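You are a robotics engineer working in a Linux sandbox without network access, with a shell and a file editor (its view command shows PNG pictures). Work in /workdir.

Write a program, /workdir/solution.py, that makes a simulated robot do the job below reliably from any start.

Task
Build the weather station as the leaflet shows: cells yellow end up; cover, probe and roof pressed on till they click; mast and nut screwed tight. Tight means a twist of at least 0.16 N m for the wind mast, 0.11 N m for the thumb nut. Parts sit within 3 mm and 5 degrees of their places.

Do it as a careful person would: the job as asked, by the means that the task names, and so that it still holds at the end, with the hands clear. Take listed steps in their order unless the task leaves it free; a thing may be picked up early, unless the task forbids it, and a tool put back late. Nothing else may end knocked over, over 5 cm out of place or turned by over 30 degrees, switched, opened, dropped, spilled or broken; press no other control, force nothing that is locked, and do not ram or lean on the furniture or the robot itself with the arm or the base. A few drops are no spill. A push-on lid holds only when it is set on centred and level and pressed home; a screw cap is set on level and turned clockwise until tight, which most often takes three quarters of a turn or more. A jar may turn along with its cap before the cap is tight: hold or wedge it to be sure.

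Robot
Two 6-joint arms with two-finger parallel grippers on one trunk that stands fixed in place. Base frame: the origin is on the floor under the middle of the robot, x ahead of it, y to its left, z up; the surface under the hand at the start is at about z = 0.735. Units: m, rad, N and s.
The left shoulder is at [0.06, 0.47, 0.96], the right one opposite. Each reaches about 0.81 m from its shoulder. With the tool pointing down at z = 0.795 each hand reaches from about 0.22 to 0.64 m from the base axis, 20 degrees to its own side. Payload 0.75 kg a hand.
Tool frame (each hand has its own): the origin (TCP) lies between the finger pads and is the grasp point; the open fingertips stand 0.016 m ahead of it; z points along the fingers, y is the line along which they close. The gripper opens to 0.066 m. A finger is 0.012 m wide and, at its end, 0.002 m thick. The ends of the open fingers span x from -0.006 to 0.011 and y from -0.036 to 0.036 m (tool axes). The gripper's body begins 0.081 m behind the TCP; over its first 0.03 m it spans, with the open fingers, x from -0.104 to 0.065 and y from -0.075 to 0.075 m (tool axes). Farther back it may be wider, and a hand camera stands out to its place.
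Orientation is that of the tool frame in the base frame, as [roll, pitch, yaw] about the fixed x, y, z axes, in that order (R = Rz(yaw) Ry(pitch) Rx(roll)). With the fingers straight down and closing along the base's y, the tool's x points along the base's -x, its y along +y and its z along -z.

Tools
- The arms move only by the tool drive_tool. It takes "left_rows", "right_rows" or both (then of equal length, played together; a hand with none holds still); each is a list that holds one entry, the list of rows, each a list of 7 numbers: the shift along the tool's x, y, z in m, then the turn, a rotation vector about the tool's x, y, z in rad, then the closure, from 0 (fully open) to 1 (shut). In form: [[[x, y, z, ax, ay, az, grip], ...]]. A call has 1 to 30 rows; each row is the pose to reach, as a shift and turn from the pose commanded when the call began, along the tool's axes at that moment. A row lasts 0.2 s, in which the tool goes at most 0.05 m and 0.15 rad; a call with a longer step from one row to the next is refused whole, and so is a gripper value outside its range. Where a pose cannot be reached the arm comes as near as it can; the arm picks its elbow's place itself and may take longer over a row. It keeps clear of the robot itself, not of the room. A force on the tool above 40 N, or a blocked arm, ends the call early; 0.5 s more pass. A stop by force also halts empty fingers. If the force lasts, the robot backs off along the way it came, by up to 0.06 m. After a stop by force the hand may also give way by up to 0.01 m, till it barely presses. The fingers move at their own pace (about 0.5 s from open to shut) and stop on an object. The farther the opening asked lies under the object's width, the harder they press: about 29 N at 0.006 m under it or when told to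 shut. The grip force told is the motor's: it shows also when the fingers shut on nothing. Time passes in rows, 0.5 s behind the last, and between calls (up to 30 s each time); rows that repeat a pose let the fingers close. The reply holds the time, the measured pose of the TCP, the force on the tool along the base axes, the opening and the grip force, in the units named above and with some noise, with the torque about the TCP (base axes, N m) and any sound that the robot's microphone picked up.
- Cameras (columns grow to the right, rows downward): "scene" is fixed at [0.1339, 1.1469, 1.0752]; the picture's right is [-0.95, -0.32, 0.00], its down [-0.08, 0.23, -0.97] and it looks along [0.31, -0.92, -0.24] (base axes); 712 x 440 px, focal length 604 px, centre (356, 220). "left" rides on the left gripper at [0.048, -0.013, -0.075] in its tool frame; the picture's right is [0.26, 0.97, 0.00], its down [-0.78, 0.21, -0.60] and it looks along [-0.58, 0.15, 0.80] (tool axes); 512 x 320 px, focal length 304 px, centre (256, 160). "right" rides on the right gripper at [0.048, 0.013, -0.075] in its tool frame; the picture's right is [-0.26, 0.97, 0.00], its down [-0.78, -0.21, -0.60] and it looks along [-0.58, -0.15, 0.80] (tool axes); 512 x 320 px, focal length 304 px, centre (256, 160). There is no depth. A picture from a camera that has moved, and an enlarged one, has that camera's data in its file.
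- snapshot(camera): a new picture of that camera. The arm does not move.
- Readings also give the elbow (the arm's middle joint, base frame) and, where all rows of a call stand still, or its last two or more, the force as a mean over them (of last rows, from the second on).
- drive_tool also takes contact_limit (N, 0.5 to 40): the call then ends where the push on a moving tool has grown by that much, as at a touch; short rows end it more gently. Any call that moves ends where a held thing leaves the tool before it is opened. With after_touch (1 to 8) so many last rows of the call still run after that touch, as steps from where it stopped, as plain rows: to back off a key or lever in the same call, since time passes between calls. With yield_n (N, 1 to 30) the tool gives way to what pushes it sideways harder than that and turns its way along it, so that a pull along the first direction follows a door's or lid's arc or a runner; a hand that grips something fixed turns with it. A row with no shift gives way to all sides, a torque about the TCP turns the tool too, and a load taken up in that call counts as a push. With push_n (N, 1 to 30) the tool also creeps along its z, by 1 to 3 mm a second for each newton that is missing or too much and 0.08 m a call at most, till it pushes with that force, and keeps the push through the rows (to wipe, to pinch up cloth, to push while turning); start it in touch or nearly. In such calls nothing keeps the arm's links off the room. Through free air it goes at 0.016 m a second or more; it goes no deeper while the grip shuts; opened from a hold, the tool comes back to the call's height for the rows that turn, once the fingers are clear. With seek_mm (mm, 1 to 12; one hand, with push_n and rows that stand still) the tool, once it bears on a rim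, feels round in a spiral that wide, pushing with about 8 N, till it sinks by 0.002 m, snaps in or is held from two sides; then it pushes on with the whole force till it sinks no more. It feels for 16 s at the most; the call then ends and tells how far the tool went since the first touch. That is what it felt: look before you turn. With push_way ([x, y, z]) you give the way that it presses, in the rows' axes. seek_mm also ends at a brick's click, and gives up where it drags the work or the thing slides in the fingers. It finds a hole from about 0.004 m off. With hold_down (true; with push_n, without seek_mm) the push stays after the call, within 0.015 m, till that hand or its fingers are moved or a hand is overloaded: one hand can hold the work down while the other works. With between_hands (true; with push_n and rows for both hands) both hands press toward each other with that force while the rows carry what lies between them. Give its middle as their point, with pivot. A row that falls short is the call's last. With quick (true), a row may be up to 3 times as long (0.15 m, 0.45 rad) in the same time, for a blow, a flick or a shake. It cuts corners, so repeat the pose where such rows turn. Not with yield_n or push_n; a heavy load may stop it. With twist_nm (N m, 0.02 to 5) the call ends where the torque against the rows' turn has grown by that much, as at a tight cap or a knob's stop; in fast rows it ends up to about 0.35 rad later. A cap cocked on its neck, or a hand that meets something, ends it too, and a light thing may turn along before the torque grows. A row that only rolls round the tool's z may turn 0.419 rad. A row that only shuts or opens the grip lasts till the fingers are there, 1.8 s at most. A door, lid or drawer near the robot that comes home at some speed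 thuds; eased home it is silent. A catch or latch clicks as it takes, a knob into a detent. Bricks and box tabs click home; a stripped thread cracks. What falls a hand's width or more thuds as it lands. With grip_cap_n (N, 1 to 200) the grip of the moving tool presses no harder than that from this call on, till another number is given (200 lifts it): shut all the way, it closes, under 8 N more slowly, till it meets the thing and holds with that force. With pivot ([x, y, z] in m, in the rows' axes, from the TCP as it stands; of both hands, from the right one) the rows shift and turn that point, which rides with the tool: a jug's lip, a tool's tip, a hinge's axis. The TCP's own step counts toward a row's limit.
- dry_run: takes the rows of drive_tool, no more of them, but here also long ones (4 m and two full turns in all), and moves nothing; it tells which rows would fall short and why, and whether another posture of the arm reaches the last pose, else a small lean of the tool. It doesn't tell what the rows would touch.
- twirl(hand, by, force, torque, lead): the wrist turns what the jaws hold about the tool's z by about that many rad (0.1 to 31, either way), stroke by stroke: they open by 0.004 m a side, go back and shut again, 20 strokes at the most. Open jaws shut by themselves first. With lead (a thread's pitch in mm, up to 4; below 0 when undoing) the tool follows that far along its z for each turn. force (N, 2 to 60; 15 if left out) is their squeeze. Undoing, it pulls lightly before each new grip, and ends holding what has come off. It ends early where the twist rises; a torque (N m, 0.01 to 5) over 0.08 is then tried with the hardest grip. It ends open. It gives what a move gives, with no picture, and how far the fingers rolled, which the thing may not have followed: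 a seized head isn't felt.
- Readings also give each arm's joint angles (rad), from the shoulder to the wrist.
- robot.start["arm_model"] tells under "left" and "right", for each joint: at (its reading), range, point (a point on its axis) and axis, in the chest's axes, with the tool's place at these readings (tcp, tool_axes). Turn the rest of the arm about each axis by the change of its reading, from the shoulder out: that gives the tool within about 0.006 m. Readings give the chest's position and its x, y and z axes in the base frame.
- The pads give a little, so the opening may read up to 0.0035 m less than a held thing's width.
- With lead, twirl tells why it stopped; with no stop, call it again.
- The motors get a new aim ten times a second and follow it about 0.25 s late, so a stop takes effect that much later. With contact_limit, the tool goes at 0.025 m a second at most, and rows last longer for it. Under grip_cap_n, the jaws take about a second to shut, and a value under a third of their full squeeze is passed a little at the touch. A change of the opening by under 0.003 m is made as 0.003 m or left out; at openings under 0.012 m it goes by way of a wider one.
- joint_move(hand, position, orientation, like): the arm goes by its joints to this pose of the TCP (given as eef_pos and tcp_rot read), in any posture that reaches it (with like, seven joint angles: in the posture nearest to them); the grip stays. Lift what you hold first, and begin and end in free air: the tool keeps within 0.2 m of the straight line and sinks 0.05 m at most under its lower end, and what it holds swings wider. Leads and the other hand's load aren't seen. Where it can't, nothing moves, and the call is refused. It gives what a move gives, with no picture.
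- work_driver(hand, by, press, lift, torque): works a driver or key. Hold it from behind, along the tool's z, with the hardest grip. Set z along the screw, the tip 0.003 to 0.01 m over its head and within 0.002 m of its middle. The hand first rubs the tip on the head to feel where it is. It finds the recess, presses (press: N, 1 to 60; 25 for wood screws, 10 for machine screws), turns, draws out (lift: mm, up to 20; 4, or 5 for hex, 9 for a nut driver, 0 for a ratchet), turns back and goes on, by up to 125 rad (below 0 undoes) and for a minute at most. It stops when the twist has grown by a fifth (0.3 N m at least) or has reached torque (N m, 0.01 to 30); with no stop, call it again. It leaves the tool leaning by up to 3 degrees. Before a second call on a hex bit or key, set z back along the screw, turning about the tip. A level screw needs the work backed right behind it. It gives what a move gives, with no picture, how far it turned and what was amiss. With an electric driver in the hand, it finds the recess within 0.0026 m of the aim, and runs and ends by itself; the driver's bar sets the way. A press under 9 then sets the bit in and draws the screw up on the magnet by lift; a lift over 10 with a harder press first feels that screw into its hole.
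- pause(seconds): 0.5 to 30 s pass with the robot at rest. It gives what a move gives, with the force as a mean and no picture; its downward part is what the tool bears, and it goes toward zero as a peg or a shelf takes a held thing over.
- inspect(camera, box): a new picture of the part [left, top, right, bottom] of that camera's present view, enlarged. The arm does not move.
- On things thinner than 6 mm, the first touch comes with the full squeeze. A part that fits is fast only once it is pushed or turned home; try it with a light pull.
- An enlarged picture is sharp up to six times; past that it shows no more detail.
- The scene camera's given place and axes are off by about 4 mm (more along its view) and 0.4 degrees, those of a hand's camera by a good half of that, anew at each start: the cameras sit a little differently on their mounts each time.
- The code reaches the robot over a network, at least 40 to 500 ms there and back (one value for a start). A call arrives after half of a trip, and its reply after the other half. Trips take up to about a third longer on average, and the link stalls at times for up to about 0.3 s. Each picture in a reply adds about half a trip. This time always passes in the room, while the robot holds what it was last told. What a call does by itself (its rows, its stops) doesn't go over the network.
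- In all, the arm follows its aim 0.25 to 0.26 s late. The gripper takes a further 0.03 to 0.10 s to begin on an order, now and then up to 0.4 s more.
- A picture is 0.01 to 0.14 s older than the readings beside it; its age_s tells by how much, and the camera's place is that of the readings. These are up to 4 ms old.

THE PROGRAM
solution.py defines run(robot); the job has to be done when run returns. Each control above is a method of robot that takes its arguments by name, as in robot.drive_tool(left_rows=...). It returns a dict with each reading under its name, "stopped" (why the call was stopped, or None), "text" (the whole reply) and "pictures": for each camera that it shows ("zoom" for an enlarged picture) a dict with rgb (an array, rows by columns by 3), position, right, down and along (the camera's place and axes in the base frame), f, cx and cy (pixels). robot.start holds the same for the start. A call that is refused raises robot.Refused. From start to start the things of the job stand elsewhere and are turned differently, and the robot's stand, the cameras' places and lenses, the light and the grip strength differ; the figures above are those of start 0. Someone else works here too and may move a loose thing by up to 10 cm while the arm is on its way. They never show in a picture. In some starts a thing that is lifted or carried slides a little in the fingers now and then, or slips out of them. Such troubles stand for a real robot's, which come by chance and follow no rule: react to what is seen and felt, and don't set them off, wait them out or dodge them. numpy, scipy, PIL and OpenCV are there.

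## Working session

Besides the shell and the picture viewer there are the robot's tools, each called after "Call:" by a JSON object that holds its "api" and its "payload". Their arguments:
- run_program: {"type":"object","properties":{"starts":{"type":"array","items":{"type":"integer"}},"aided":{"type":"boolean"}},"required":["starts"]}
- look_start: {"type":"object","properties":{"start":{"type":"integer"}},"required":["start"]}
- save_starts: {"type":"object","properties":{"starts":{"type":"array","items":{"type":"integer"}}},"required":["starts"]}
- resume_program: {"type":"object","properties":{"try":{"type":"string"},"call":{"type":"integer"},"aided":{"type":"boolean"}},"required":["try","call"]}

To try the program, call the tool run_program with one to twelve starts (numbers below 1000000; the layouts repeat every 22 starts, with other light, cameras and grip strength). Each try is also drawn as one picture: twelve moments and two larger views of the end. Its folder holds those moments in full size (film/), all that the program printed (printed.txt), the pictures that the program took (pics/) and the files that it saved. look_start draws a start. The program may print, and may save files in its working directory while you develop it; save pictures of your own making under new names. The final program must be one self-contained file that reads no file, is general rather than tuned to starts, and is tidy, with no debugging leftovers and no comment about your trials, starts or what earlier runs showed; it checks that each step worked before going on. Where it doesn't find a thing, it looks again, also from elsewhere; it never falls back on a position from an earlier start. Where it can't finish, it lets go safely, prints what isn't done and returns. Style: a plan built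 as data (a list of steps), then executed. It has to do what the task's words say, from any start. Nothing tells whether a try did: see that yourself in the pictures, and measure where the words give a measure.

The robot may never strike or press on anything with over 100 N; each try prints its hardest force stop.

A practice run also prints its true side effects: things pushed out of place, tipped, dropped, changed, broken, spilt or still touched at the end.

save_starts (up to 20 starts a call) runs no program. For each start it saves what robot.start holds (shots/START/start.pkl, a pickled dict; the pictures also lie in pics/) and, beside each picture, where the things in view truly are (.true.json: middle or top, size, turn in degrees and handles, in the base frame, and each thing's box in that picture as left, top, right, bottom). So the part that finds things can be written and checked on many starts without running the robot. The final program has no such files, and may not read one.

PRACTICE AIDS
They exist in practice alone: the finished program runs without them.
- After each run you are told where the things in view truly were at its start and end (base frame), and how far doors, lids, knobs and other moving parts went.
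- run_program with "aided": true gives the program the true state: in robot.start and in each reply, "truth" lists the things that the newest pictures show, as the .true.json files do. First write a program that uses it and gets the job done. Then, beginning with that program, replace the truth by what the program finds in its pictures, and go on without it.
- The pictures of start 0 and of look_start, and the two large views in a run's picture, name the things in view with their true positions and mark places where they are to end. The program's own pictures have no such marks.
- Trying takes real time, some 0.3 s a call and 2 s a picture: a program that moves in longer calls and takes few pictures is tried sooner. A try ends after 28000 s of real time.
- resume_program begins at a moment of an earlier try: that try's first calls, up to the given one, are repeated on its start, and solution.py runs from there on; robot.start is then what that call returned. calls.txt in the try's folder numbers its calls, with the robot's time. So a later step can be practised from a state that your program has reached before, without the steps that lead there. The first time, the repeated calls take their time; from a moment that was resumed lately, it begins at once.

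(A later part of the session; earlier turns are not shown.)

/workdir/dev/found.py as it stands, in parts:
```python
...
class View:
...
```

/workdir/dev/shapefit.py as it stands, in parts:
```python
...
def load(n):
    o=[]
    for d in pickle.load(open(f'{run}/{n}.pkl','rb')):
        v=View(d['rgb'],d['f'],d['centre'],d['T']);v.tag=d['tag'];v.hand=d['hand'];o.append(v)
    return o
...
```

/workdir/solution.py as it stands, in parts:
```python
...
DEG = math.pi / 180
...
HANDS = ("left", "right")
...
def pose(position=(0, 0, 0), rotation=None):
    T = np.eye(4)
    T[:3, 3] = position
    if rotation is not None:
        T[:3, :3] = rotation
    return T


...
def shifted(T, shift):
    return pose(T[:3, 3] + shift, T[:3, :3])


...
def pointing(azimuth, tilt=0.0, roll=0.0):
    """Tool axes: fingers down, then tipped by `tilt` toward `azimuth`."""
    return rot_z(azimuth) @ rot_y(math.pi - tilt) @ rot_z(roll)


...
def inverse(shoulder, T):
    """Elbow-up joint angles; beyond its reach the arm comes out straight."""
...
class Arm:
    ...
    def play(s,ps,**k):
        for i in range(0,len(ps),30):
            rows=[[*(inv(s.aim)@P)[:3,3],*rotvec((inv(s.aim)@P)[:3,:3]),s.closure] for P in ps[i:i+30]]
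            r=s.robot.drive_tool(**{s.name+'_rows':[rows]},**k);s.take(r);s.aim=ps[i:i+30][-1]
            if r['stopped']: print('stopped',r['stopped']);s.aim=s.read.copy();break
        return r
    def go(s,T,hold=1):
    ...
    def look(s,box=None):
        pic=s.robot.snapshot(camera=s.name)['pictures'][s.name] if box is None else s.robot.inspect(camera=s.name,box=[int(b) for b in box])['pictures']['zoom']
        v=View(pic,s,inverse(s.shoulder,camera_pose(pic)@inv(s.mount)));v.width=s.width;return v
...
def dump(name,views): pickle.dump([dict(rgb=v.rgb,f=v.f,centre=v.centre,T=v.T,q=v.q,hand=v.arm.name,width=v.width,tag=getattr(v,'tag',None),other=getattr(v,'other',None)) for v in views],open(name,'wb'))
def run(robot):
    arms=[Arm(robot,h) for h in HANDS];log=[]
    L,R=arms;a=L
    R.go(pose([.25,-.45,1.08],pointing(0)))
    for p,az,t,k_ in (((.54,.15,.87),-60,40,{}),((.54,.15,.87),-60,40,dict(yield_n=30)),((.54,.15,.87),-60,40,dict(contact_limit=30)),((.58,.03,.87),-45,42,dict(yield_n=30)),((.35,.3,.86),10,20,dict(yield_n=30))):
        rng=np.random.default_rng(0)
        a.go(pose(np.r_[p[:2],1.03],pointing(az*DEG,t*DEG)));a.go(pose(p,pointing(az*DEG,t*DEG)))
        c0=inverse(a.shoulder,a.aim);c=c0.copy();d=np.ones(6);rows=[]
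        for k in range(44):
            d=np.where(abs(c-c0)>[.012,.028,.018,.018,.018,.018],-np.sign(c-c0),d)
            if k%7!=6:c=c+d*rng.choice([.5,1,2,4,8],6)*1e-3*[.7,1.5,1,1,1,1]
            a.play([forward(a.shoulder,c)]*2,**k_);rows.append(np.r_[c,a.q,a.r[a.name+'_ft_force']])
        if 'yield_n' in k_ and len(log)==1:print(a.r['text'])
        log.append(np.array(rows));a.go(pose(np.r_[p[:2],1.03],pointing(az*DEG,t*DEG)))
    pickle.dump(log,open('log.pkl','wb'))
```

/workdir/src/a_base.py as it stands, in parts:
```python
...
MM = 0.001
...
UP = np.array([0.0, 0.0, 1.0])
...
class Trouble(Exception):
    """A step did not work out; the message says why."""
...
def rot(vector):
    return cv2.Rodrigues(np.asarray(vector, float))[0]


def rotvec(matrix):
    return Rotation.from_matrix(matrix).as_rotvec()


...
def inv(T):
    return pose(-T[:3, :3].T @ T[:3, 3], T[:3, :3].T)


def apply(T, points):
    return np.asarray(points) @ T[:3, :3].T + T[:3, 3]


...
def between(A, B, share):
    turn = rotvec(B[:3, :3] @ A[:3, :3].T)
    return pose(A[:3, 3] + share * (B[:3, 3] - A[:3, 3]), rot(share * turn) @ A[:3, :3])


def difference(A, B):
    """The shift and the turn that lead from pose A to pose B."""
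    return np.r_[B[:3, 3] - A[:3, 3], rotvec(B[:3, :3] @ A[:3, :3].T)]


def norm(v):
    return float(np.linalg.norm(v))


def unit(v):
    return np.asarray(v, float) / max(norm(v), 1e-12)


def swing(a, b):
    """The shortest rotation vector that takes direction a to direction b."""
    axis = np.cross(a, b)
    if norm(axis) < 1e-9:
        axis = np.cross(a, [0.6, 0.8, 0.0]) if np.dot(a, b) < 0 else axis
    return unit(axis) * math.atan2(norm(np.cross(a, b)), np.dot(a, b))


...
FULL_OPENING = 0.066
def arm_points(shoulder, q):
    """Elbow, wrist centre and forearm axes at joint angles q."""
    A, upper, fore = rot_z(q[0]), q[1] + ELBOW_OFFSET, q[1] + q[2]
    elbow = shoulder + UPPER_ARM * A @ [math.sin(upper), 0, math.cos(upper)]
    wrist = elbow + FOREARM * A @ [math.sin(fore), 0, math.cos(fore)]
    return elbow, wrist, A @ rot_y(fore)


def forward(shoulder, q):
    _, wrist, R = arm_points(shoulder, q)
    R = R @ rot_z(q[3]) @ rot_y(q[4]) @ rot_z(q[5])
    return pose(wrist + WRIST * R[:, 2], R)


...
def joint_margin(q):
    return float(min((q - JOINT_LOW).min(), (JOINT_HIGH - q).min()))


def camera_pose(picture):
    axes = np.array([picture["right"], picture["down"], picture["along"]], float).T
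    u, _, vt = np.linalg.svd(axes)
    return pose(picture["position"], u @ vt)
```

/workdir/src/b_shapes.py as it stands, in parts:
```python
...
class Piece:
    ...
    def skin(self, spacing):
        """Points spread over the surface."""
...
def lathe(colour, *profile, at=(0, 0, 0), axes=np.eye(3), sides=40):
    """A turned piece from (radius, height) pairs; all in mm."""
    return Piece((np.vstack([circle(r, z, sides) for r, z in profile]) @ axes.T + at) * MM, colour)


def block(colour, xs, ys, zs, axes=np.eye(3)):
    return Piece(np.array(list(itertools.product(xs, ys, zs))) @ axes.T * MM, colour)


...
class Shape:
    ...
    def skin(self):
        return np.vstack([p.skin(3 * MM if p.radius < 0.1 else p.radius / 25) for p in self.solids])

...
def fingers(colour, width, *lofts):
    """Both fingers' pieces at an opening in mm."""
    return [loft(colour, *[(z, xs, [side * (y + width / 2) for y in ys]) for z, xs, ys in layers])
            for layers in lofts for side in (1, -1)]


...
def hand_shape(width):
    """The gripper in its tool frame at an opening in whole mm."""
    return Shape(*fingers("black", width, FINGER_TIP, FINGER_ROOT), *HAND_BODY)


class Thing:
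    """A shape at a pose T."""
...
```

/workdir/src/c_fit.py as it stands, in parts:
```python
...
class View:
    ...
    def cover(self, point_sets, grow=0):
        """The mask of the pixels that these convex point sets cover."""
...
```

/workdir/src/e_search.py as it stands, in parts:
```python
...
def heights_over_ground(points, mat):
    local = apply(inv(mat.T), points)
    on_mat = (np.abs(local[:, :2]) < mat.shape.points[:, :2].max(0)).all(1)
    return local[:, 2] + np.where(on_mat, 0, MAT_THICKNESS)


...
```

```bash
cd /workdir && python3 - <<'E'
import pickle,numpy as np
exec(open('src/a_base.py').read())
np.set_printoptions(suppress=True,precision=1,linewidth=200)
L=pickle.load(open('runs/011_start1/log.pkl','rb'));sh=np.array([.06,.47,.96])
a=L[0]
for n in range(0,30):
    C=forward(sh,a[n,:6]);M=forward(sh,a[n,6:12])
    print(n,'dc',np.diff(a[:,:6],axis=0,prepend=a[:1,:6])[n]*1e3,'lag',(a[n,:6]-a[n,6:12])*1e3,'cmd rpy',Rotation.from_matrix(C[:3,:3]).as_euler('xyz')*1e3,'got',Rotation.from_matrix(M[:3,:3]).as_euler('xyz')*1e3, 'dp',(M-C)[:3,3]*1e3)
E
```

```text
0 dc [0. 0. 0. 0. 0. 0.] lag [  4.8  10.6   8.3 -17.2  -3.2  15.2] cmd rpy [-3136.3   690.6  2101.9] got [3133.  697. 2089.] dp [ 1.1 -2.6  7.9]
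1 dc [0.4 0.8 0.5 8.  4.  8. ] lag [  4.9   9.    8.6 -15.6  -0.9  15.2] cmd rpy [3137.6  684.2 2083.5] got [3124.  691. 2073.] dp [ 1.4 -2.6  7.2]
2 dc [1.4 6.  8.  4.  4.  2. ] lag [  5.8   7.9   9.6 -11.9   2.5  12.8] cmd rpy [-3136.9   669.2  2084.3] got [3131.  679. 2074.] dp [ 2.1 -3.4  7.3]
3 dc [ 1.4 12.   1.   8.   4.   0.5] lag [ 5.6  9.6  7.  -3.3  4.5  9.1] cmd rpy [-3131.3   653.2  2082.1] got [3140.  667. 2077.] dp [ 2.  -3.7  7.9]
4 dc [ 0.7 12.   2.  -0.5  4.   4. ] lag [ 2.5  7.2  7.7 -2.1 -1.7 -2.5] cmd rpy [-3120.3   640.4  2084.3] got [-3133.   651.  2070.] dp [ 1.9 -2.5  6.5]
5 dc [ 5.6 -0.8  0.5 -8.   0.5  2. ] lag [ 3.8  6.5  8.3 -7.  -0.1  1.4] cmd rpy [-3114.7   644.1  2095.9] got [-3130.   653.  2080.] dp [ 1.9 -2.7  6.1]
6 dc [0. 0. 0. 0. 0. 0.] lag [ 1.9  6.   9.1 -4.3 -1.5  1. ] cmd rpy [-3114.7   644.1  2095.9] got [-3127.   654.  2084.] dp [ 2.4 -2.2  6.2]
7 dc [-0.4 -1.5  2.  -2.   2.   0.5] lag [ 1.2  5.3  4.8  0.4  1.1 -6.5] cmd rpy [-3111.2   643.9  2097.3] got [-3124.   653.  2084.] dp [ 1.8 -1.5  4.7]
8 dc [-0.4 -0.8  0.5 -4.  -2.   4. ] lag [ 0.8  4.6  5.3 -3.6 -0.9 -2.5] cmd rpy [-3112.8   646.8  2096.2] got [-3124.   653.  2084.] dp [ 1.6 -1.1  4.1]
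9 dc [-0.7 -6.   4.  -1.  -2.  -8. ] lag [ 0.3 -1.5  9.5 -7.6 -4.3 -2.2] cmd rpy [-3109.1   649.4  2105.8] got [-3119.   651.  2091.] dp [ 1.7 -0.9  1.8]
10 dc [ -5.6 -12.   -1.   -4.   -8.   -4. ] lag [  0.2 -13.9   8.  -24.    0.4  19.6] cmd rpy [-3118.9   665.1  2104.2] got [-3121.   649.  2105.] dp [ 0.9  1.5 -6.5]
11 dc [-5.6 -6.  -4.  -1.  -8.  -0.5] lag [ -1.9 -20.3   3.7 -13.4  -4.9   8.4] cmd rpy [-3131.9   677.1  2096. ] got [-3121.   655.  2101.] dp [ -1.3   2.3 -11.2]
12 dc [-1.4 -6.  -8.  -2.  -1.  -1. ] lag [ -3.4 -24.7  -4.9  -0.3  -3.2  -5.4] cmd rpy [-3140.2   690.   2091.9] got [-3121.   664.  2101.] dp [ -3.2   3.4 -15.9]
13 dc [0. 0. 0. 0. 0. 0.] lag [ -3.4 -24.7  -4.9  -0.3  -3.2  -5.4] cmd rpy [-3140.2   690.   2091.9] got [-3121.   664.  2101.] dp [ -3.2   3.4 -15.9]
14 dc [-1.4 -3.  -4.  -8.  -0.5 -8. ] lag [ -4.  -26.2  -1.7 -12.2  -4.1   4.5] cmd rpy [-3131.6   699.7  2106.7] got [-3116.   669.  2115.] dp [ -2.3   4.1 -16.5]
15 dc [-1.4 -1.5 -4.  -2.  -1.  -1. ] lag [ -4.3 -26.3   0.8  -1.3  -4.   -4.3] cmd rpy [-3133.7   705.7  2106.4] got [-3117.   682.  2115.] dp [ -1.4   3.1 -15.1]
16 dc [-2.8 -3.  -2.  -1.  -4.  -1. ] lag [ -5.7 -25.3   0.2 -10.3 -10.    2.3] cmd rpy [-3139.1   712.   2103.8] got [-3120.   682.  2112.] dp [ -2.2   4.2 -15.6]
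17 dc [ -0.7 -12.   -1.   -1.   -4.   -4. ] lag [ -2.9 -23.6  -1.9 -17.5  -6.   11.3] cmd rpy [3135.6  725.  2103.4] got [-3131.   693.  2113.] dp [ -2.5   3.8 -15.6]
18 dc [-0.4 -0.8 -1.  -8.  -2.  -4. ] lag [ -2.3 -23.   -2.9 -12.3  -3.3   4.7] cmd rpy [-3139.3   730.9  2116.9] got [-3126.   702.  2123.] dp [ -2.4   3.2 -15.2]
19 dc [-0.7 -1.5 -4.   8.  -0.5 -0.5] lag [ -4.  -24.3  -3.7  -6.4  -6.    3.4] cmd rpy [3132.1  732.2 2104.9] got [-3129.   703.  2119.] dp [ -2.7   3.6 -16.1]
20 dc [0. 0. 0. 0. 0. 0.] lag [ -4.  -24.3  -3.7  -6.4  -6.    3.4] cmd rpy [3132.1  732.2 2104.9] got [-3129.   703.  2119.] dp [ -2.7   3.6 -16.1]
21 dc [-2.8 -1.5 -2.   0.5 -8.  -2. ] lag [ -5.4 -24.8  -5.9  -2.6  -4.8  -4.7] cmd rpy [3123.6  738.2 2102.5] got [-3140.   709.  2113.] dp [ -2.6   4.3 -17. ]
22 dc [-5.6 -6.  -4.   1.   4.  -0.5] lag [ -2.5 -24.   -8.2  -9.7  -2.1   2.1] cmd rpy [3119.5  744.5 2091.5] got [3137.  712. 2101.] dp [ -3.4   3.9 -17.7]
23 dc [ 1.4 -3.  -8.   0.5  8.  -0.5] lag [ -1.  -22.2 -12.8  -4.4   5.6   0.4] cmd rpy [3118.7  750.3 2087.6] got [3135.  721. 2101.] dp [ -3.4   3.6 -17.6]
24 dc [ 2.8  3.   8.   1.   8.  -4. ] lag [  2.1 -19.5  -3.4  -8.1   6.8   7.1] cmd rpy [3136.7  737.3 2100.2] got [-3138.   717.  2109.] dp [ -1.6   1.1 -12.7]
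25 dc [ 5.6  0.8  4.   8.   0.5 -1. ] lag [  1.  -18.5  -1.    1.9   0.6  -1.9] cmd rpy [3133.7  729.3 2100.2] got [-3136.   714.  2108.] dp [ -1.8   0.2 -10.9]
26 dc [2.8 0.8 2.  4.  4.  8. ] lag [  3.8 -18.    1.4 -11.8  -0.2  10. ] cmd rpy [3128.3  723.4 2089. ] got [3138.  704. 2093.] dp [ -2.1  -0.4 -10.6]
27 dc [0. 0. 0. 0. 0. 0.] lag [  3.8 -18.    1.4 -11.8  -0.2  10. ] cmd rpy [3128.3  723.4 2089. ] got [3138.  704. 2093.] dp [ -2.1  -0.4 -10.6]
28 dc [1.4 3.  2.  8.  0.5 2. ] lag [  4.8 -14.4   2.8 -13.4   1.8  10. ] cmd rpy [3123.1  715.2 2081.2] got [3126.  700. 2080.] dp [-1.5 -1.  -8. ]
29 dc [0.4 3.  8.  4.  1.  8. ] lag [  3.8 -12.1   7.9 -11.6   0.6  11.3] cmd rpy [3121.6  703.6 2071.8] got [3123.  695. 2072.] dp [ 0.2 -1.5 -4.7]
```

```bash
cd /workdir && python3 - <<'E'
s=open('solution.py').read()
s=s[:s.index('def run(robot)')]+'''def run(robot):
    arms=[Arm(robot,h) for h in HANDS];log=[]
    L,R=arms;a=L
    R.go(pose([.25,-.45,1.08],pointing(0)))
    p,az,t=(.54,.15,.87),-60,40
    rng=np.random.default_rng(0)
    a.go(pose(np.r_[p[:2],1.03],pointing(az*DEG,t*DEG)));a.go(pose(p,pointing(az*DEG,t*DEG)))
    c0=inverse(a.shoulder,a.aim);c=c0.copy()
    for k in range(24):
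        if k<16: c=c+np.r_[0,0,0,rng.choice([-4,-2,2,4],3)]*1e-3;a.play([forward(a.shoulder,c)]*2)
        else: a.play([shifted(a.aim,rng.normal(size=3)*.001)]*2);c=inverse(a.shoulder,a.aim)
        v=a.look();log.append(np.r_[c,a.q,v.q,np.delete(a.r['left_joint angles'],2)])
    pickle.dump(np.array(log),open('log.pkl','wb'))
'''
open('solution.py','w').write(s)
E
```

```text
(no output)
```

Call:
{"api": "run_program", "payload": {"starts": [1]}}

```text
start 1: the program ran to its end; ended at 39 s after 51 calls; force stops 0; side effects: none; picture: runs/012_start1/film.png
truly, at the start (base frame, m): penlight cell middle [0.395, 0.259, 0.769], turned 74.0 degrees; penlight cell middle [0.569, 0.558, 0.76], turned 159.0 degrees; shield louvre middle [0.416, 0.045, 0.75], turned 174.0 degrees; shield louvre middle [0.345, 0.44, 0.741], turned -166.0 degrees; shield louvre middle [0.645, 0.201, 0.75], turned -153.0 degrees; shield louvre middle [0.521, 0.35, 0.75], turned 7.0 degrees; rain tube middle [0.412, 0.208, 0.779], turned -162.0 degrees; rain funnel middle [0.404, -0.12, 0.76], turned -62.0 degrees; cup rotor middle [0.62, -0.267, 0.759], turned 93.0 degrees; spacer ring middle [0.571, -0.082, 0.748], turned 6.0 degrees; wind vane middle [0.567, -0.175, 0.764], turned -178.0 degrees; cell cover middle [0.65, 0.488, 0.758], turned 38.0 degrees; temperature probe middle [0.63, 0.315, 0.786], turned -90.0 degrees; shield roof middle [0.509, 0.484, 0.753], turned 59.0 degrees; wind mast middle [0.54, -0.125, 0.834], turned -90.0 degrees; thumb nut middle [0.404, -0.361, 0.743], turned -176.0 degrees
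truly, at the end (base frame, m): penlight cell middle [0.395, 0.259, 0.769], turned 74.0 degrees; penlight cell middle [0.569, 0.558, 0.76], turned 159.0 degrees; shield louvre middle [0.416, 0.045, 0.75], turned 174.0 degrees; shield louvre middle [0.345, 0.44, 0.741], turned -166.0 degrees; shield louvre middle [0.645, 0.201, 0.75], turned -153.0 degrees; shield louvre middle [0.521, 0.35, 0.75], turned 7.0 degrees; rain tube middle [0.412, 0.208, 0.779], turned -162.0 degrees; rain funnel middle [0.404, -0.12, 0.76], turned -62.0 degrees; cup rotor middle [0.62, -0.267, 0.759], turned 93.0 degrees; wind vane middle [0.567, -0.175, 0.764], turned -178.0 degrees; cell cover middle [0.65, 0.488, 0.758], turned 38.0 degrees; temperature probe middle [0.63, 0.315, 0.786], turned -90.0 degrees; shield roof middle [0.509, 0.484, 0.753], turned 59.0 degrees; wind mast middle [0.54, -0.125, 0.834], turned -90.0 degrees; thumb nut middle [0.404, -0.361, 0.743], turned -176.0 degrees; weather station base middle [0.54, 0.1, 0.774], turned -90.0 degrees
```

```bash
cd /workdir && python3 - <<'E'
import pickle,numpy as np
np.set_printoptions(suppress=True,precision=1,linewidth=200,floatmode='fixed')
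L=pickle.load(open('runs/012_start1/log.pkl','rb'))*1e3
c,q,v,j=L[:,:6],L[:,6:12],L[:,12:18],L[:,18:]
j[:,0]-=np.median(j[:,0]-v[:,0])
for n in range(len(L)): print(n,'c',(c[n]-c[0])[3:],'c-cam',c[n]-v[n],'tcp-cam',q[n]-v[n],'joint-cam',j[n]-v[n])
E
```

```text
0 c [0.0 0.0 0.0] c-cam [ -1.0  12.7   8.6 -18.4  -5.2  19.1] tcp-cam [-1.0 -0.1  1.9 -1.1 -3.9  1.4] joint-cam [   -0.3     1.8     0.2  1490.4    -2.8 -2288.2]
1 c [-2.0 -2.0 -4.0] c-cam [ -0.6  11.6   7.9 -18.8  -5.7  13.0] tcp-cam [-0.9 -0.2  1.4 -0.7 -3.4  0.6] joint-cam [    0.0     1.7    -0.5  1496.0    -1.3 -2293.2]
2 c [-6.0 -6.0 -8.0] c-cam [ -0.7   6.9   7.2 -19.9  -9.5  10.8] tcp-cam [-0.5  0.7  0.1 -1.7 -1.1  2.3] joint-cam [    0.0     1.1    -1.2  1499.8    -1.1 -2288.5]
3 c [-2.0 -4.0 -4.0] c-cam [ -0.3   7.3   7.6 -16.2  -5.1  12.9] tcp-cam [-0.0  1.0 -0.1 -0.8 -1.5  1.6] joint-cam [    0.3     1.5    -0.9  1499.6    -2.7 -2293.4]
4 c [ 0.0 -2.0  0.0] c-cam [ -0.4   7.2   7.8 -13.6  -1.5  13.0] tcp-cam [ 0.0  0.7  1.0 -3.6 -2.4  4.2] joint-cam [    0.2     1.3    -0.7  1502.2    -3.1 -2301.2]
5 c [2.0 0.0 2.0] c-cam [ -0.7   6.4   8.6 -10.7  -3.6   9.1] tcp-cam [-0.5 -0.3  2.1 -1.2 -3.7  2.0] joint-cam [   -0.0     0.6     0.2  1503.1    -3.2 -2312.2]
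6 c [4.0 4.0 0.0] c-cam [-0.8  6.8  7.3 -7.6  1.1  1.5] tcp-cam [-0.6 -0.1  1.2 -2.6 -3.3  2.5] joint-cam [   -0.1     0.9    -1.1  1504.2    -2.5 -2322.8]
7 c [ 8.0  6.0 -4.0] c-cam [ -0.5   2.7   7.7 -15.8  -0.4  10.9] tcp-cam [-0.2  0.0  0.9 -2.1 -1.3  2.6] joint-cam [    0.1     1.8     1.3  1479.9    -3.0 -2295.4]
8 c [ 6.0 10.0 -2.0] c-cam [ -0.5   2.7   7.7 -17.8   3.6  12.9] tcp-cam [-0.2  0.0  0.9 -2.1 -1.3  2.6] joint-cam [    0.1     1.8    -0.7  1479.9    -3.0 -2295.4]
9 c [ 2.0 14.0  0.0] c-cam [ -0.8   2.5   8.3 -16.5  -1.6   9.2] tcp-cam [-0.6 -0.4  1.8 -3.5 -2.9  3.4] joint-cam [   -0.1     1.6     1.9  1492.3    -3.2 -2308.1]
10 c [ 6.0 10.0 -4.0] c-cam [ -0.9   2.9   8.3 -10.5  -6.9   0.5] tcp-cam [-0.6  0.1  2.2 -5.1 -3.4  5.1] joint-cam [   -0.3     2.0     1.9  1496.3    -2.5 -2318.8]
11 c [10.0  6.0 -2.0] c-cam [-0.6  3.0  7.6 -6.8 -4.2  2.9] tcp-cam [-0.0  0.4  0.8 -2.9 -1.1  3.4] joint-cam [    0.1     2.1    -0.8  1496.0    -0.7 -2318.4]
12 c [ 6.0  4.0 -4.0] c-cam [ -0.6   3.0   7.6 -10.8  -6.2   0.9] tcp-cam [ 0.2  0.3  1.0 -3.1 -1.1  3.8] joint-cam [    0.1     2.1     1.2  1496.0    -0.7 -2318.4]
13 c [ 4.0  2.0 -8.0] c-cam [ -0.7   0.7   7.6 -17.2  -6.0  15.8] tcp-cam [-0.3  0.0  1.5 -1.8 -0.6  2.3] joint-cam [   -0.0     1.8     1.2  1486.6    -0.5 -2278.5]
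14 c [  0.0  -2.0 -12.0] c-cam [ -0.7   0.7   7.5 -20.9  -9.7  14.4] tcp-cam [-0.3 -0.3  2.0 -2.1 -2.7  3.1] joint-cam [    0.0     1.8     1.1  1486.9    -2.2 -2271.9]
15 c [  2.0   0.0 -10.0] c-cam [ -0.8   0.6   7.6 -21.8  -7.8  16.8] tcp-cam [-0.3 -0.5  3.1 -5.5 -4.0  5.9] joint-cam [   -0.1     1.7     1.2  1479.9    -2.4 -2271.4]
16 c [ 1.4  0.6 -8.7] c-cam [ -0.1   3.6   4.9 -24.8  -8.2  20.3] tcp-cam [-0.9 -1.2  3.8 -3.2 -4.7  2.9] joint-cam [   -0.5     1.2     1.9  1475.6    -1.4 -2267.3]
17 c [ 1.3 -1.1 -9.6] c-cam [ -1.8   1.4   7.9 -25.0  -9.8  19.3] tcp-cam [-1.1 -1.1  3.5 -3.0 -4.6  2.5] joint-cam [   -0.4     1.2     1.9  1475.5    -1.3 -2267.3]
18 c [-0.7 -3.6 -8.1] c-cam [ -3.1  -0.7  12.3 -24.8 -11.4  19.3] tcp-cam [-0.7 -1.5  4.3 -5.1 -4.8  4.9] joint-cam [   -0.3     1.1     0.0  1479.7    -2.5 -2270.9]
19 c [ 0.9 -1.7 -9.4] c-cam [ -2.1  -0.3  10.1 -23.2  -9.6  18.0] tcp-cam [-0.7 -1.5  4.3 -5.1 -4.8  4.9] joint-cam [   -0.3     1.1     2.0  1479.7    -2.5 -2270.9]
20 c [  2.2  -1.7 -11.5] c-cam [ -3.0  -3.2  12.3 -22.0  -9.6  16.0] tcp-cam [-0.7 -1.5  4.3 -5.2 -4.8  5.0] joint-cam [   -0.3     1.0     0.0  1479.6    -2.5 -2270.8]
21 c [ 12.1   3.7 -23.6] c-cam [ -3.1  -0.1   1.0 -19.6  -5.0  15.1] tcp-cam [-0.6 -0.6  2.3 -4.3 -3.4  5.8] joint-cam [    0.5     1.3     1.7  1467.0    -3.2 -2250.6]
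22 c [ 13.7   7.2 -23.8] c-cam [  0.3   2.2  -0.6 -19.3  -3.8  16.5] tcp-cam [ 0.2 -0.3  1.9 -2.7 -2.1  3.8] joint-cam [    1.2     1.7     0.7  1461.8    -1.6 -2246.0]
23 c [ 15.4  10.6 -24.2] c-cam [  2.0  -4.2   3.1 -20.9  -6.4  15.7] tcp-cam [-0.9 -0.8  1.8 -1.4 -2.5  1.5] joint-cam [    0.4     1.4     1.0  1455.5    -2.6 -2246.3]
```

```bash
cd /workdir
cat > src/f_arm.py <<'E'


# ---------------------------------------------------------------------- arms

ROW_SHIFT, ROW_TURN, MOST_ROWS = 0.045, 0.14, 30


def limb(start, end):
    return Thing("limb", pose(start, rot(swing(UP, unit(end - start)))), LIMB)


class Arm:
    """One arm with its hand, its camera and the part that it holds."""

    def __init__(self, robot, name):
        start = robot.start
        self.robot, self.name, self.side = robot, name, 1 if name == "left" else -1
        self.shoulder = np.add(start["arm_model"][name]["point"][1], start["chest position"])
        self.errors = np.zeros(12)      # joint offsets, then the camera's shift and turn on its mount
        self.closure, self.load, self.grip = 0.0, None, None
        self.take(start)
        self.aim, self.bias, self.looseness = self.read, np.zeros(6), np.ones(6)
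        picture = start["pictures"][name]
        self.mount = self.given_mount = inv(self.read) @ camera_pose(picture)
        self.lens, self.frame = picture["f"], np.array(np.shape(picture["rgb"])[1::-1])
        self.gain = np.ones(3, np.float32)

    def take(self, reply):
        rotation = Rotation.from_euler("xyz", reply[f"{self.name}_tcp_rot"]).as_matrix()
        self.read, self.width = pose(reply[f"{self.name}_eef_pos"], rotation), reply[f"{self.name}_width"]
        self.force, self.torque = np.array(reply[f"{self.name}_ft_force"]), np.array(reply[f"{self.name}_torque"])
        if self.load:
            self.load.T = self.hand @ self.grip

    @property
    def q(self):
        return inverse(self.shoulder, self.read) + self.errors[:6]

    @property
    def hand(self):
        return forward(self.shoulder, self.q)

    def hold(self, thing):
        """Notes that the hand holds this thing where it now is, or nothing."""
        self.load, self.grip = thing, thing and inv(self.hand) @ thing.T

    def body(self, q=None):
        q = self.q if q is None else q
        elbow, wrist, _ = arm_points(self.shoulder, q)
        return [Thing("hand", forward(self.shoulder, q), hand_shape(round(self.width / MM))),
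                limb(elbow, wrist), limb(self.shoulder, elbow)]

    def joints(self, T):
        """The joint angles for a pose of the hand, or None if it is out of range."""
        q = inverse(self.shoulder, T)
        return q if min(joint_margin(q), joint_margin(q - self.errors[:6]) + 0.05) > 0 else None

    # Moving

    def play(self, aims, **options):
        """Sends commanded poses as rows; returns the last reply."""
        for first in range(0, len(aims), MOST_ROWS):
            batch = aims[first:first + MOST_ROWS]
            steps = [inv(self.aim) @ T for T in batch]
            rows = [[*map(float, S[:3, 3]), *map(float, rotvec(S[:3, :3])), self.closure] for S in steps]
            reply = self.robot.drive_tool(**{f"{self.name}_rows": [rows]}, **options)
            self.take(reply)
            self.aim = batch[-1]
            if reply["stopped"] or "push_n" in options:
                self.aim, self.bias = self.read, np.zeros(6)
                break
        return reply

    def slack(self, q):
        """Each joint's usual sag, and half of its backlash."""
        reach = norm((forward(self.shoulder, q)[:3, 3] - self.shoulder)[:2])
        return np.array([0, 0.02 - 0.052 * reach, 0.002, 0, 0, 0]), np.array([0.003, 0.026 * reach, 0.005, 0, 0, 0])

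    def rows_for(self, path, pace):
        """Commanded poses that lead through joint waypoints, and the way that each joint last turns."""
        here, commands = self.q, [inverse(self.shoulder, self.aim)]
        lead = commands[0] - here
        for a, b in zip([here] + path, path):
            way = np.sign(b - a) * (np.abs(b - a) > 0.001)
            for q in (a, b):
                sag, backlash = self.slack(q)
                lead = np.where(way, sag + way * backlash * self.looseness + self.bias - self.errors[:6], lead)
                if q is b or np.abs(q + lead - commands[-1]).max() > 0.006:
                    commands.append(q + lead)
        aims = []
        for a, b in zip(commands, commands[1:]):
            for count in itertools.count(1):
                poses = [forward(self.shoulder, q) for q in np.linspace(a, b, count + 1)]
                steps = np.array([difference(A, B) for A, B in zip(poses, poses[1:])]).reshape(-1, 2, 3)
                if (np.linalg.norm(steps, axis=2) < pace * np.array([ROW_SHIFT, ROW_TURN])).all():
                    break
            aims += poses[1:]
        return aims, way

    def follow(self, path, pace=1.0, free=True, **options):
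        """Moves through joint waypoints; in free air, what is missed teaches the arm its slack."""
        aims, way = self.rows_for(path, pace)
        reply = self.play(aims + aims[-1:], **options)
        if free and reply["stopped"]:
            raise Trouble(f"the {self.name} arm was stopped: {reply['stopped']}")
        if free:
            miss = np.clip(path[-1] - self.q, -0.02, 0.02) * np.abs(way)
            self.bias += miss * [0.6, 0.7, 0.6, 0.4, 0.4, 0.4]
            self.looseness = np.clip(self.looseness + 0.1 * way * miss / (self.slack(self.q)[1] + 0.002), 0.3, 1.8)
        return reply

    def line(self, T, start=None):
        """Joint waypoints that take the hand straight to a pose."""
        start = self.hand if start is None else start
        step = difference(start, T)
        count = math.ceil(max(norm(step[:3]) / 0.012, norm(step[3:]) / 0.06, 1e-3))
        return [inverse(self.shoulder, between(start, T, (k + 1) / count)) for k in range(count)]

    def slide(self, T, pace=0.3, **options):
        return self.follow(self.line(T), pace, **options)

    def settle(self, T, point, tolerance, tries=6):
        """Corrects the hand until a point that rides with it is within a tolerance (x, y, z) of its place."""
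        for _ in range(tries):
            if norm((apply(T, point) - apply(self.hand, point)) / tolerance) < 1:
                break
            self.slide(T)
        return apply(T, point) - apply(self.hand, point)

    def open_to(self, width, **options):
        self.closure = float(np.clip(1 - width / FULL_OPENING, 0, 1))
        return self.play([self.aim] * 2, **options)

    # Looking

    def camera_at(self, q, errors):
        return forward(self.shoulder, q + errors[:6]) @ pose(errors[6:9], rot(errors[9:])) @ self.mount

    @property
    def true_mount(self):
        return pose(self.errors[6:9], rot(self.errors[9:])) @ self.mount

    def look(self, middle=None, radius=None):
        """A new picture; if a ball is given, enlarged to show that ball."""
        if middle is None:
            picture = self.robot.snapshot(camera=self.name)["pictures"][self.name]
        else:
            x, y, z = apply(inv(self.hand @ self.true_mount), middle)
            half = np.clip(radius / max(z, 0.02) * self.lens / self.frame[1], 1 / 12, 1 / 2) * self.frame
            centre = np.clip(np.array([x, y]) / max(z, 0.02) * self.lens + self.frame / 2, half, self.frame - half)
            box = [int(round(edge)) for edge in np.r_[centre - half, centre + half]]
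            picture = self.robot.inspect(camera=self.name, box=box)["pictures"]["zoom"]
        q = inverse(self.shoulder, camera_pose(picture) @ inv(self.given_mount))
        view = View(picture["rgb"], picture["f"], (picture["cx"], picture["cy"]), np.eye(4), self, q)
        self.finish(view)
        return view

    def finish(self, view):
        """Gives a view its calibrated pose and colours, and masks the hand's own fingers."""
        view.T = self.true_mount
        own = [piece.points for piece in hand_shape(round(self.width / MM)).solids[:4]]
        view.free = ~view.cover(own, 3 * view.f / self.lens)
        view.T, view.gain = self.camera_at(view.q, self.errors), self.gain
E
cat > src/g_room.py <<'E'


# ------------------------------------------------------------- keeping clear

# How far the fingertips, finger roots and parts of the gripper's body keep off things.
HAND_MARGINS = np.array([1.2, 1.2, 4, 4, 7, 9, 7, 7]) * MM
TRAVEL_MARGIN, ARM_MARGIN, HORIZON, CUBE = 16 * MM, 22 * MM, 30 * MM, 30 * MM
TRUNK = Shape(block("black", (0, 220), (-700, 700), (735, 850)),
              *[lathe("black", (140, 850), (140, 930), at=(60, y, 0), sides=12) for y in (470, -470)])


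class Room:
    """What one arm has to keep clear of: points on things, and the ground under them."""

    def __init__(self, arm, mat, things, other=None):
        self.arm, self.mat = arm, mat
        x, y = mat.shape.points[:, :2].max(0)
        corners = np.array([(x, y, 0), (-x, y, 0), (-x, -y, 0), (x, -y, 0), (x, y, 0)])
        rim = np.vstack([np.linspace(a, b, 200) for a, b in zip(corners, corners[1:])])
        clouds = [(apply(mat.T, rim), 0), (TRUNK.skin, 0)] + [(apply(t.T, t.shape.skin), 0) for t in things]
        clouds += [(apply(t.T, t.shape.skin[::4]), ARM_MARGIN) for t in (other.body() if other else ())]
        self.points = np.vstack([points for points, _ in clouds])
        self.padding = np.concatenate([np.full(len(points), padding) for points, padding in clouds])
        cubes = np.floor(self.points / CUBE).astype(int)
        _, first, number = np.unique(cubes @ [1, 1000, 1000000], return_index=True, return_inverse=True)
        self.centres = (cubes[first] + 0.5) * CUBE
        self.members = np.split(np.argsort(number), np.cumsum(np.bincount(number))[:-1])
        self.reaches = np.array([0.87 * CUBE + self.padding[m].max() for m in self.members])

    def gap(self, piece, T, horizon=HORIZON, ground=True):
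        """How far a solid is from everything, up to the horizon."""
        normals = T[:3, :3] @ piece.planes[:, :3].T
        offsets = piece.planes[:, 3] - T[:3, 3] @ normals
        gap = min(horizon, heights_over_ground(apply(T, piece.points), self.mat).min()) if ground else horizon
        near = np.flatnonzero(np.linalg.norm(self.centres - apply(T, piece.middle), axis=1)
                              < piece.radius + self.reaches + gap)
        near = near[(self.centres[near] @ normals + offsets).max(1) < self.reaches[near] + gap]
        if len(near):
            index = np.concatenate([self.members[k] for k in near])
            gap = min(gap, ((self.points[index] @ normals + offsets).max(1) - self.padding[index]).min())
        return gap

    def spare(self, q, width, enough=HORIZON, load=None, grip=None):
        """The room that hand, forearm and load have beyond their margins, up to `enough`."""
        T, (elbow, wrist, _) = forward(self.arm.shoulder, q), arm_points(self.arm.shoulder, q)
        solids = [(piece, T, margin) for piece, margin in zip(hand_shape(round(width / MM)).solids, HAND_MARGINS)]
        solids.append((LIMB.solids[0], limb(elbow, wrist).T, 10 * MM))
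        solids += [(piece, T @ grip, 0.0) for piece in (load.shape.solids if load else ())]
        for k, (piece, place, margin) in enumerate(solids):
            tip = k < 2 and enough < TRAVEL_MARGIN
            enough = min(enough, self.gap(piece, place, enough + margin, not tip) - margin)
            if enough < 0:
                break
        return enough

    def route(self, goal, chance):
        """Joint waypoints from where the arm is to the goal, or None."""
        arm, start = self.arm, self.arm.q
        places = lambda q: np.array([forward(arm.shoulder, q)[:3, 3], *arm_points(arm.shoulder, q)[:2]])
        spare = lambda q: self.spare(q, arm.width, TRAVEL_MARGIN, arm.load, arm.grip)
        ends = [(places(q)[0], min(spare(q), TRAVEL_MARGIN) - 3 * MM) for q in (start, goal)]

        def clear(q):
            need = min(room + 0.12 * norm(places(q)[0] - end) for end, room in ends)
            return spare(q) >= min(need, TRAVEL_MARGIN - 1e-6)

        def joined(a, b):
            count = 2 + int(np.abs(b - a) @ [0.7, 0.7, 0.5, 0.15, 0.2, 0.1] / 0.02)
            shares = np.linspace(0, 1, count + 1)[1:-1]
            return all(clear(a + share * (b - a)) for share in sorted(shares, key=lambda s: (s * 4.1) % 1))

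        def raised(q):
            T = forward(arm.shoulder, q)
            lifts = [UP * up - T[:3, 2] * back for up, back in ((0.04, 0), (0.03, 0.04), (0.09, 0.03), (0.15, 0.06))]
            return [via for via in (arm.joints(shifted(T, lift)) for lift in lifts) if via is not None]

        def random_vias():
            for _ in range(60):
                q = start + chance.uniform(0, 1) * (goal - start) + chance.normal(0, 0.25, 6)
                T = forward(arm.shoulder, q)
                T[2, 3] = chance.uniform(0.92, 1.15)
                yield from (via for via in [arm.joints(T)] if via is not None)

        if joined(start, goal):
            return [goal]
        trees = [[start]], [[goal]]
        for via in itertools.chain(raised(start), raised(goal), random_vias()):
            if not clear(via):
                continue
            links = [next((path + [via] for path in tree[:12] if joined(path[-1], via)), None) for tree in trees]
            if all(links):
                return links[0][1:] + links[1][-2::-1]
            for tree, link in zip(trees, links):
                tree += [link] if link else []
        return None
E
```

```text
(no output)
```

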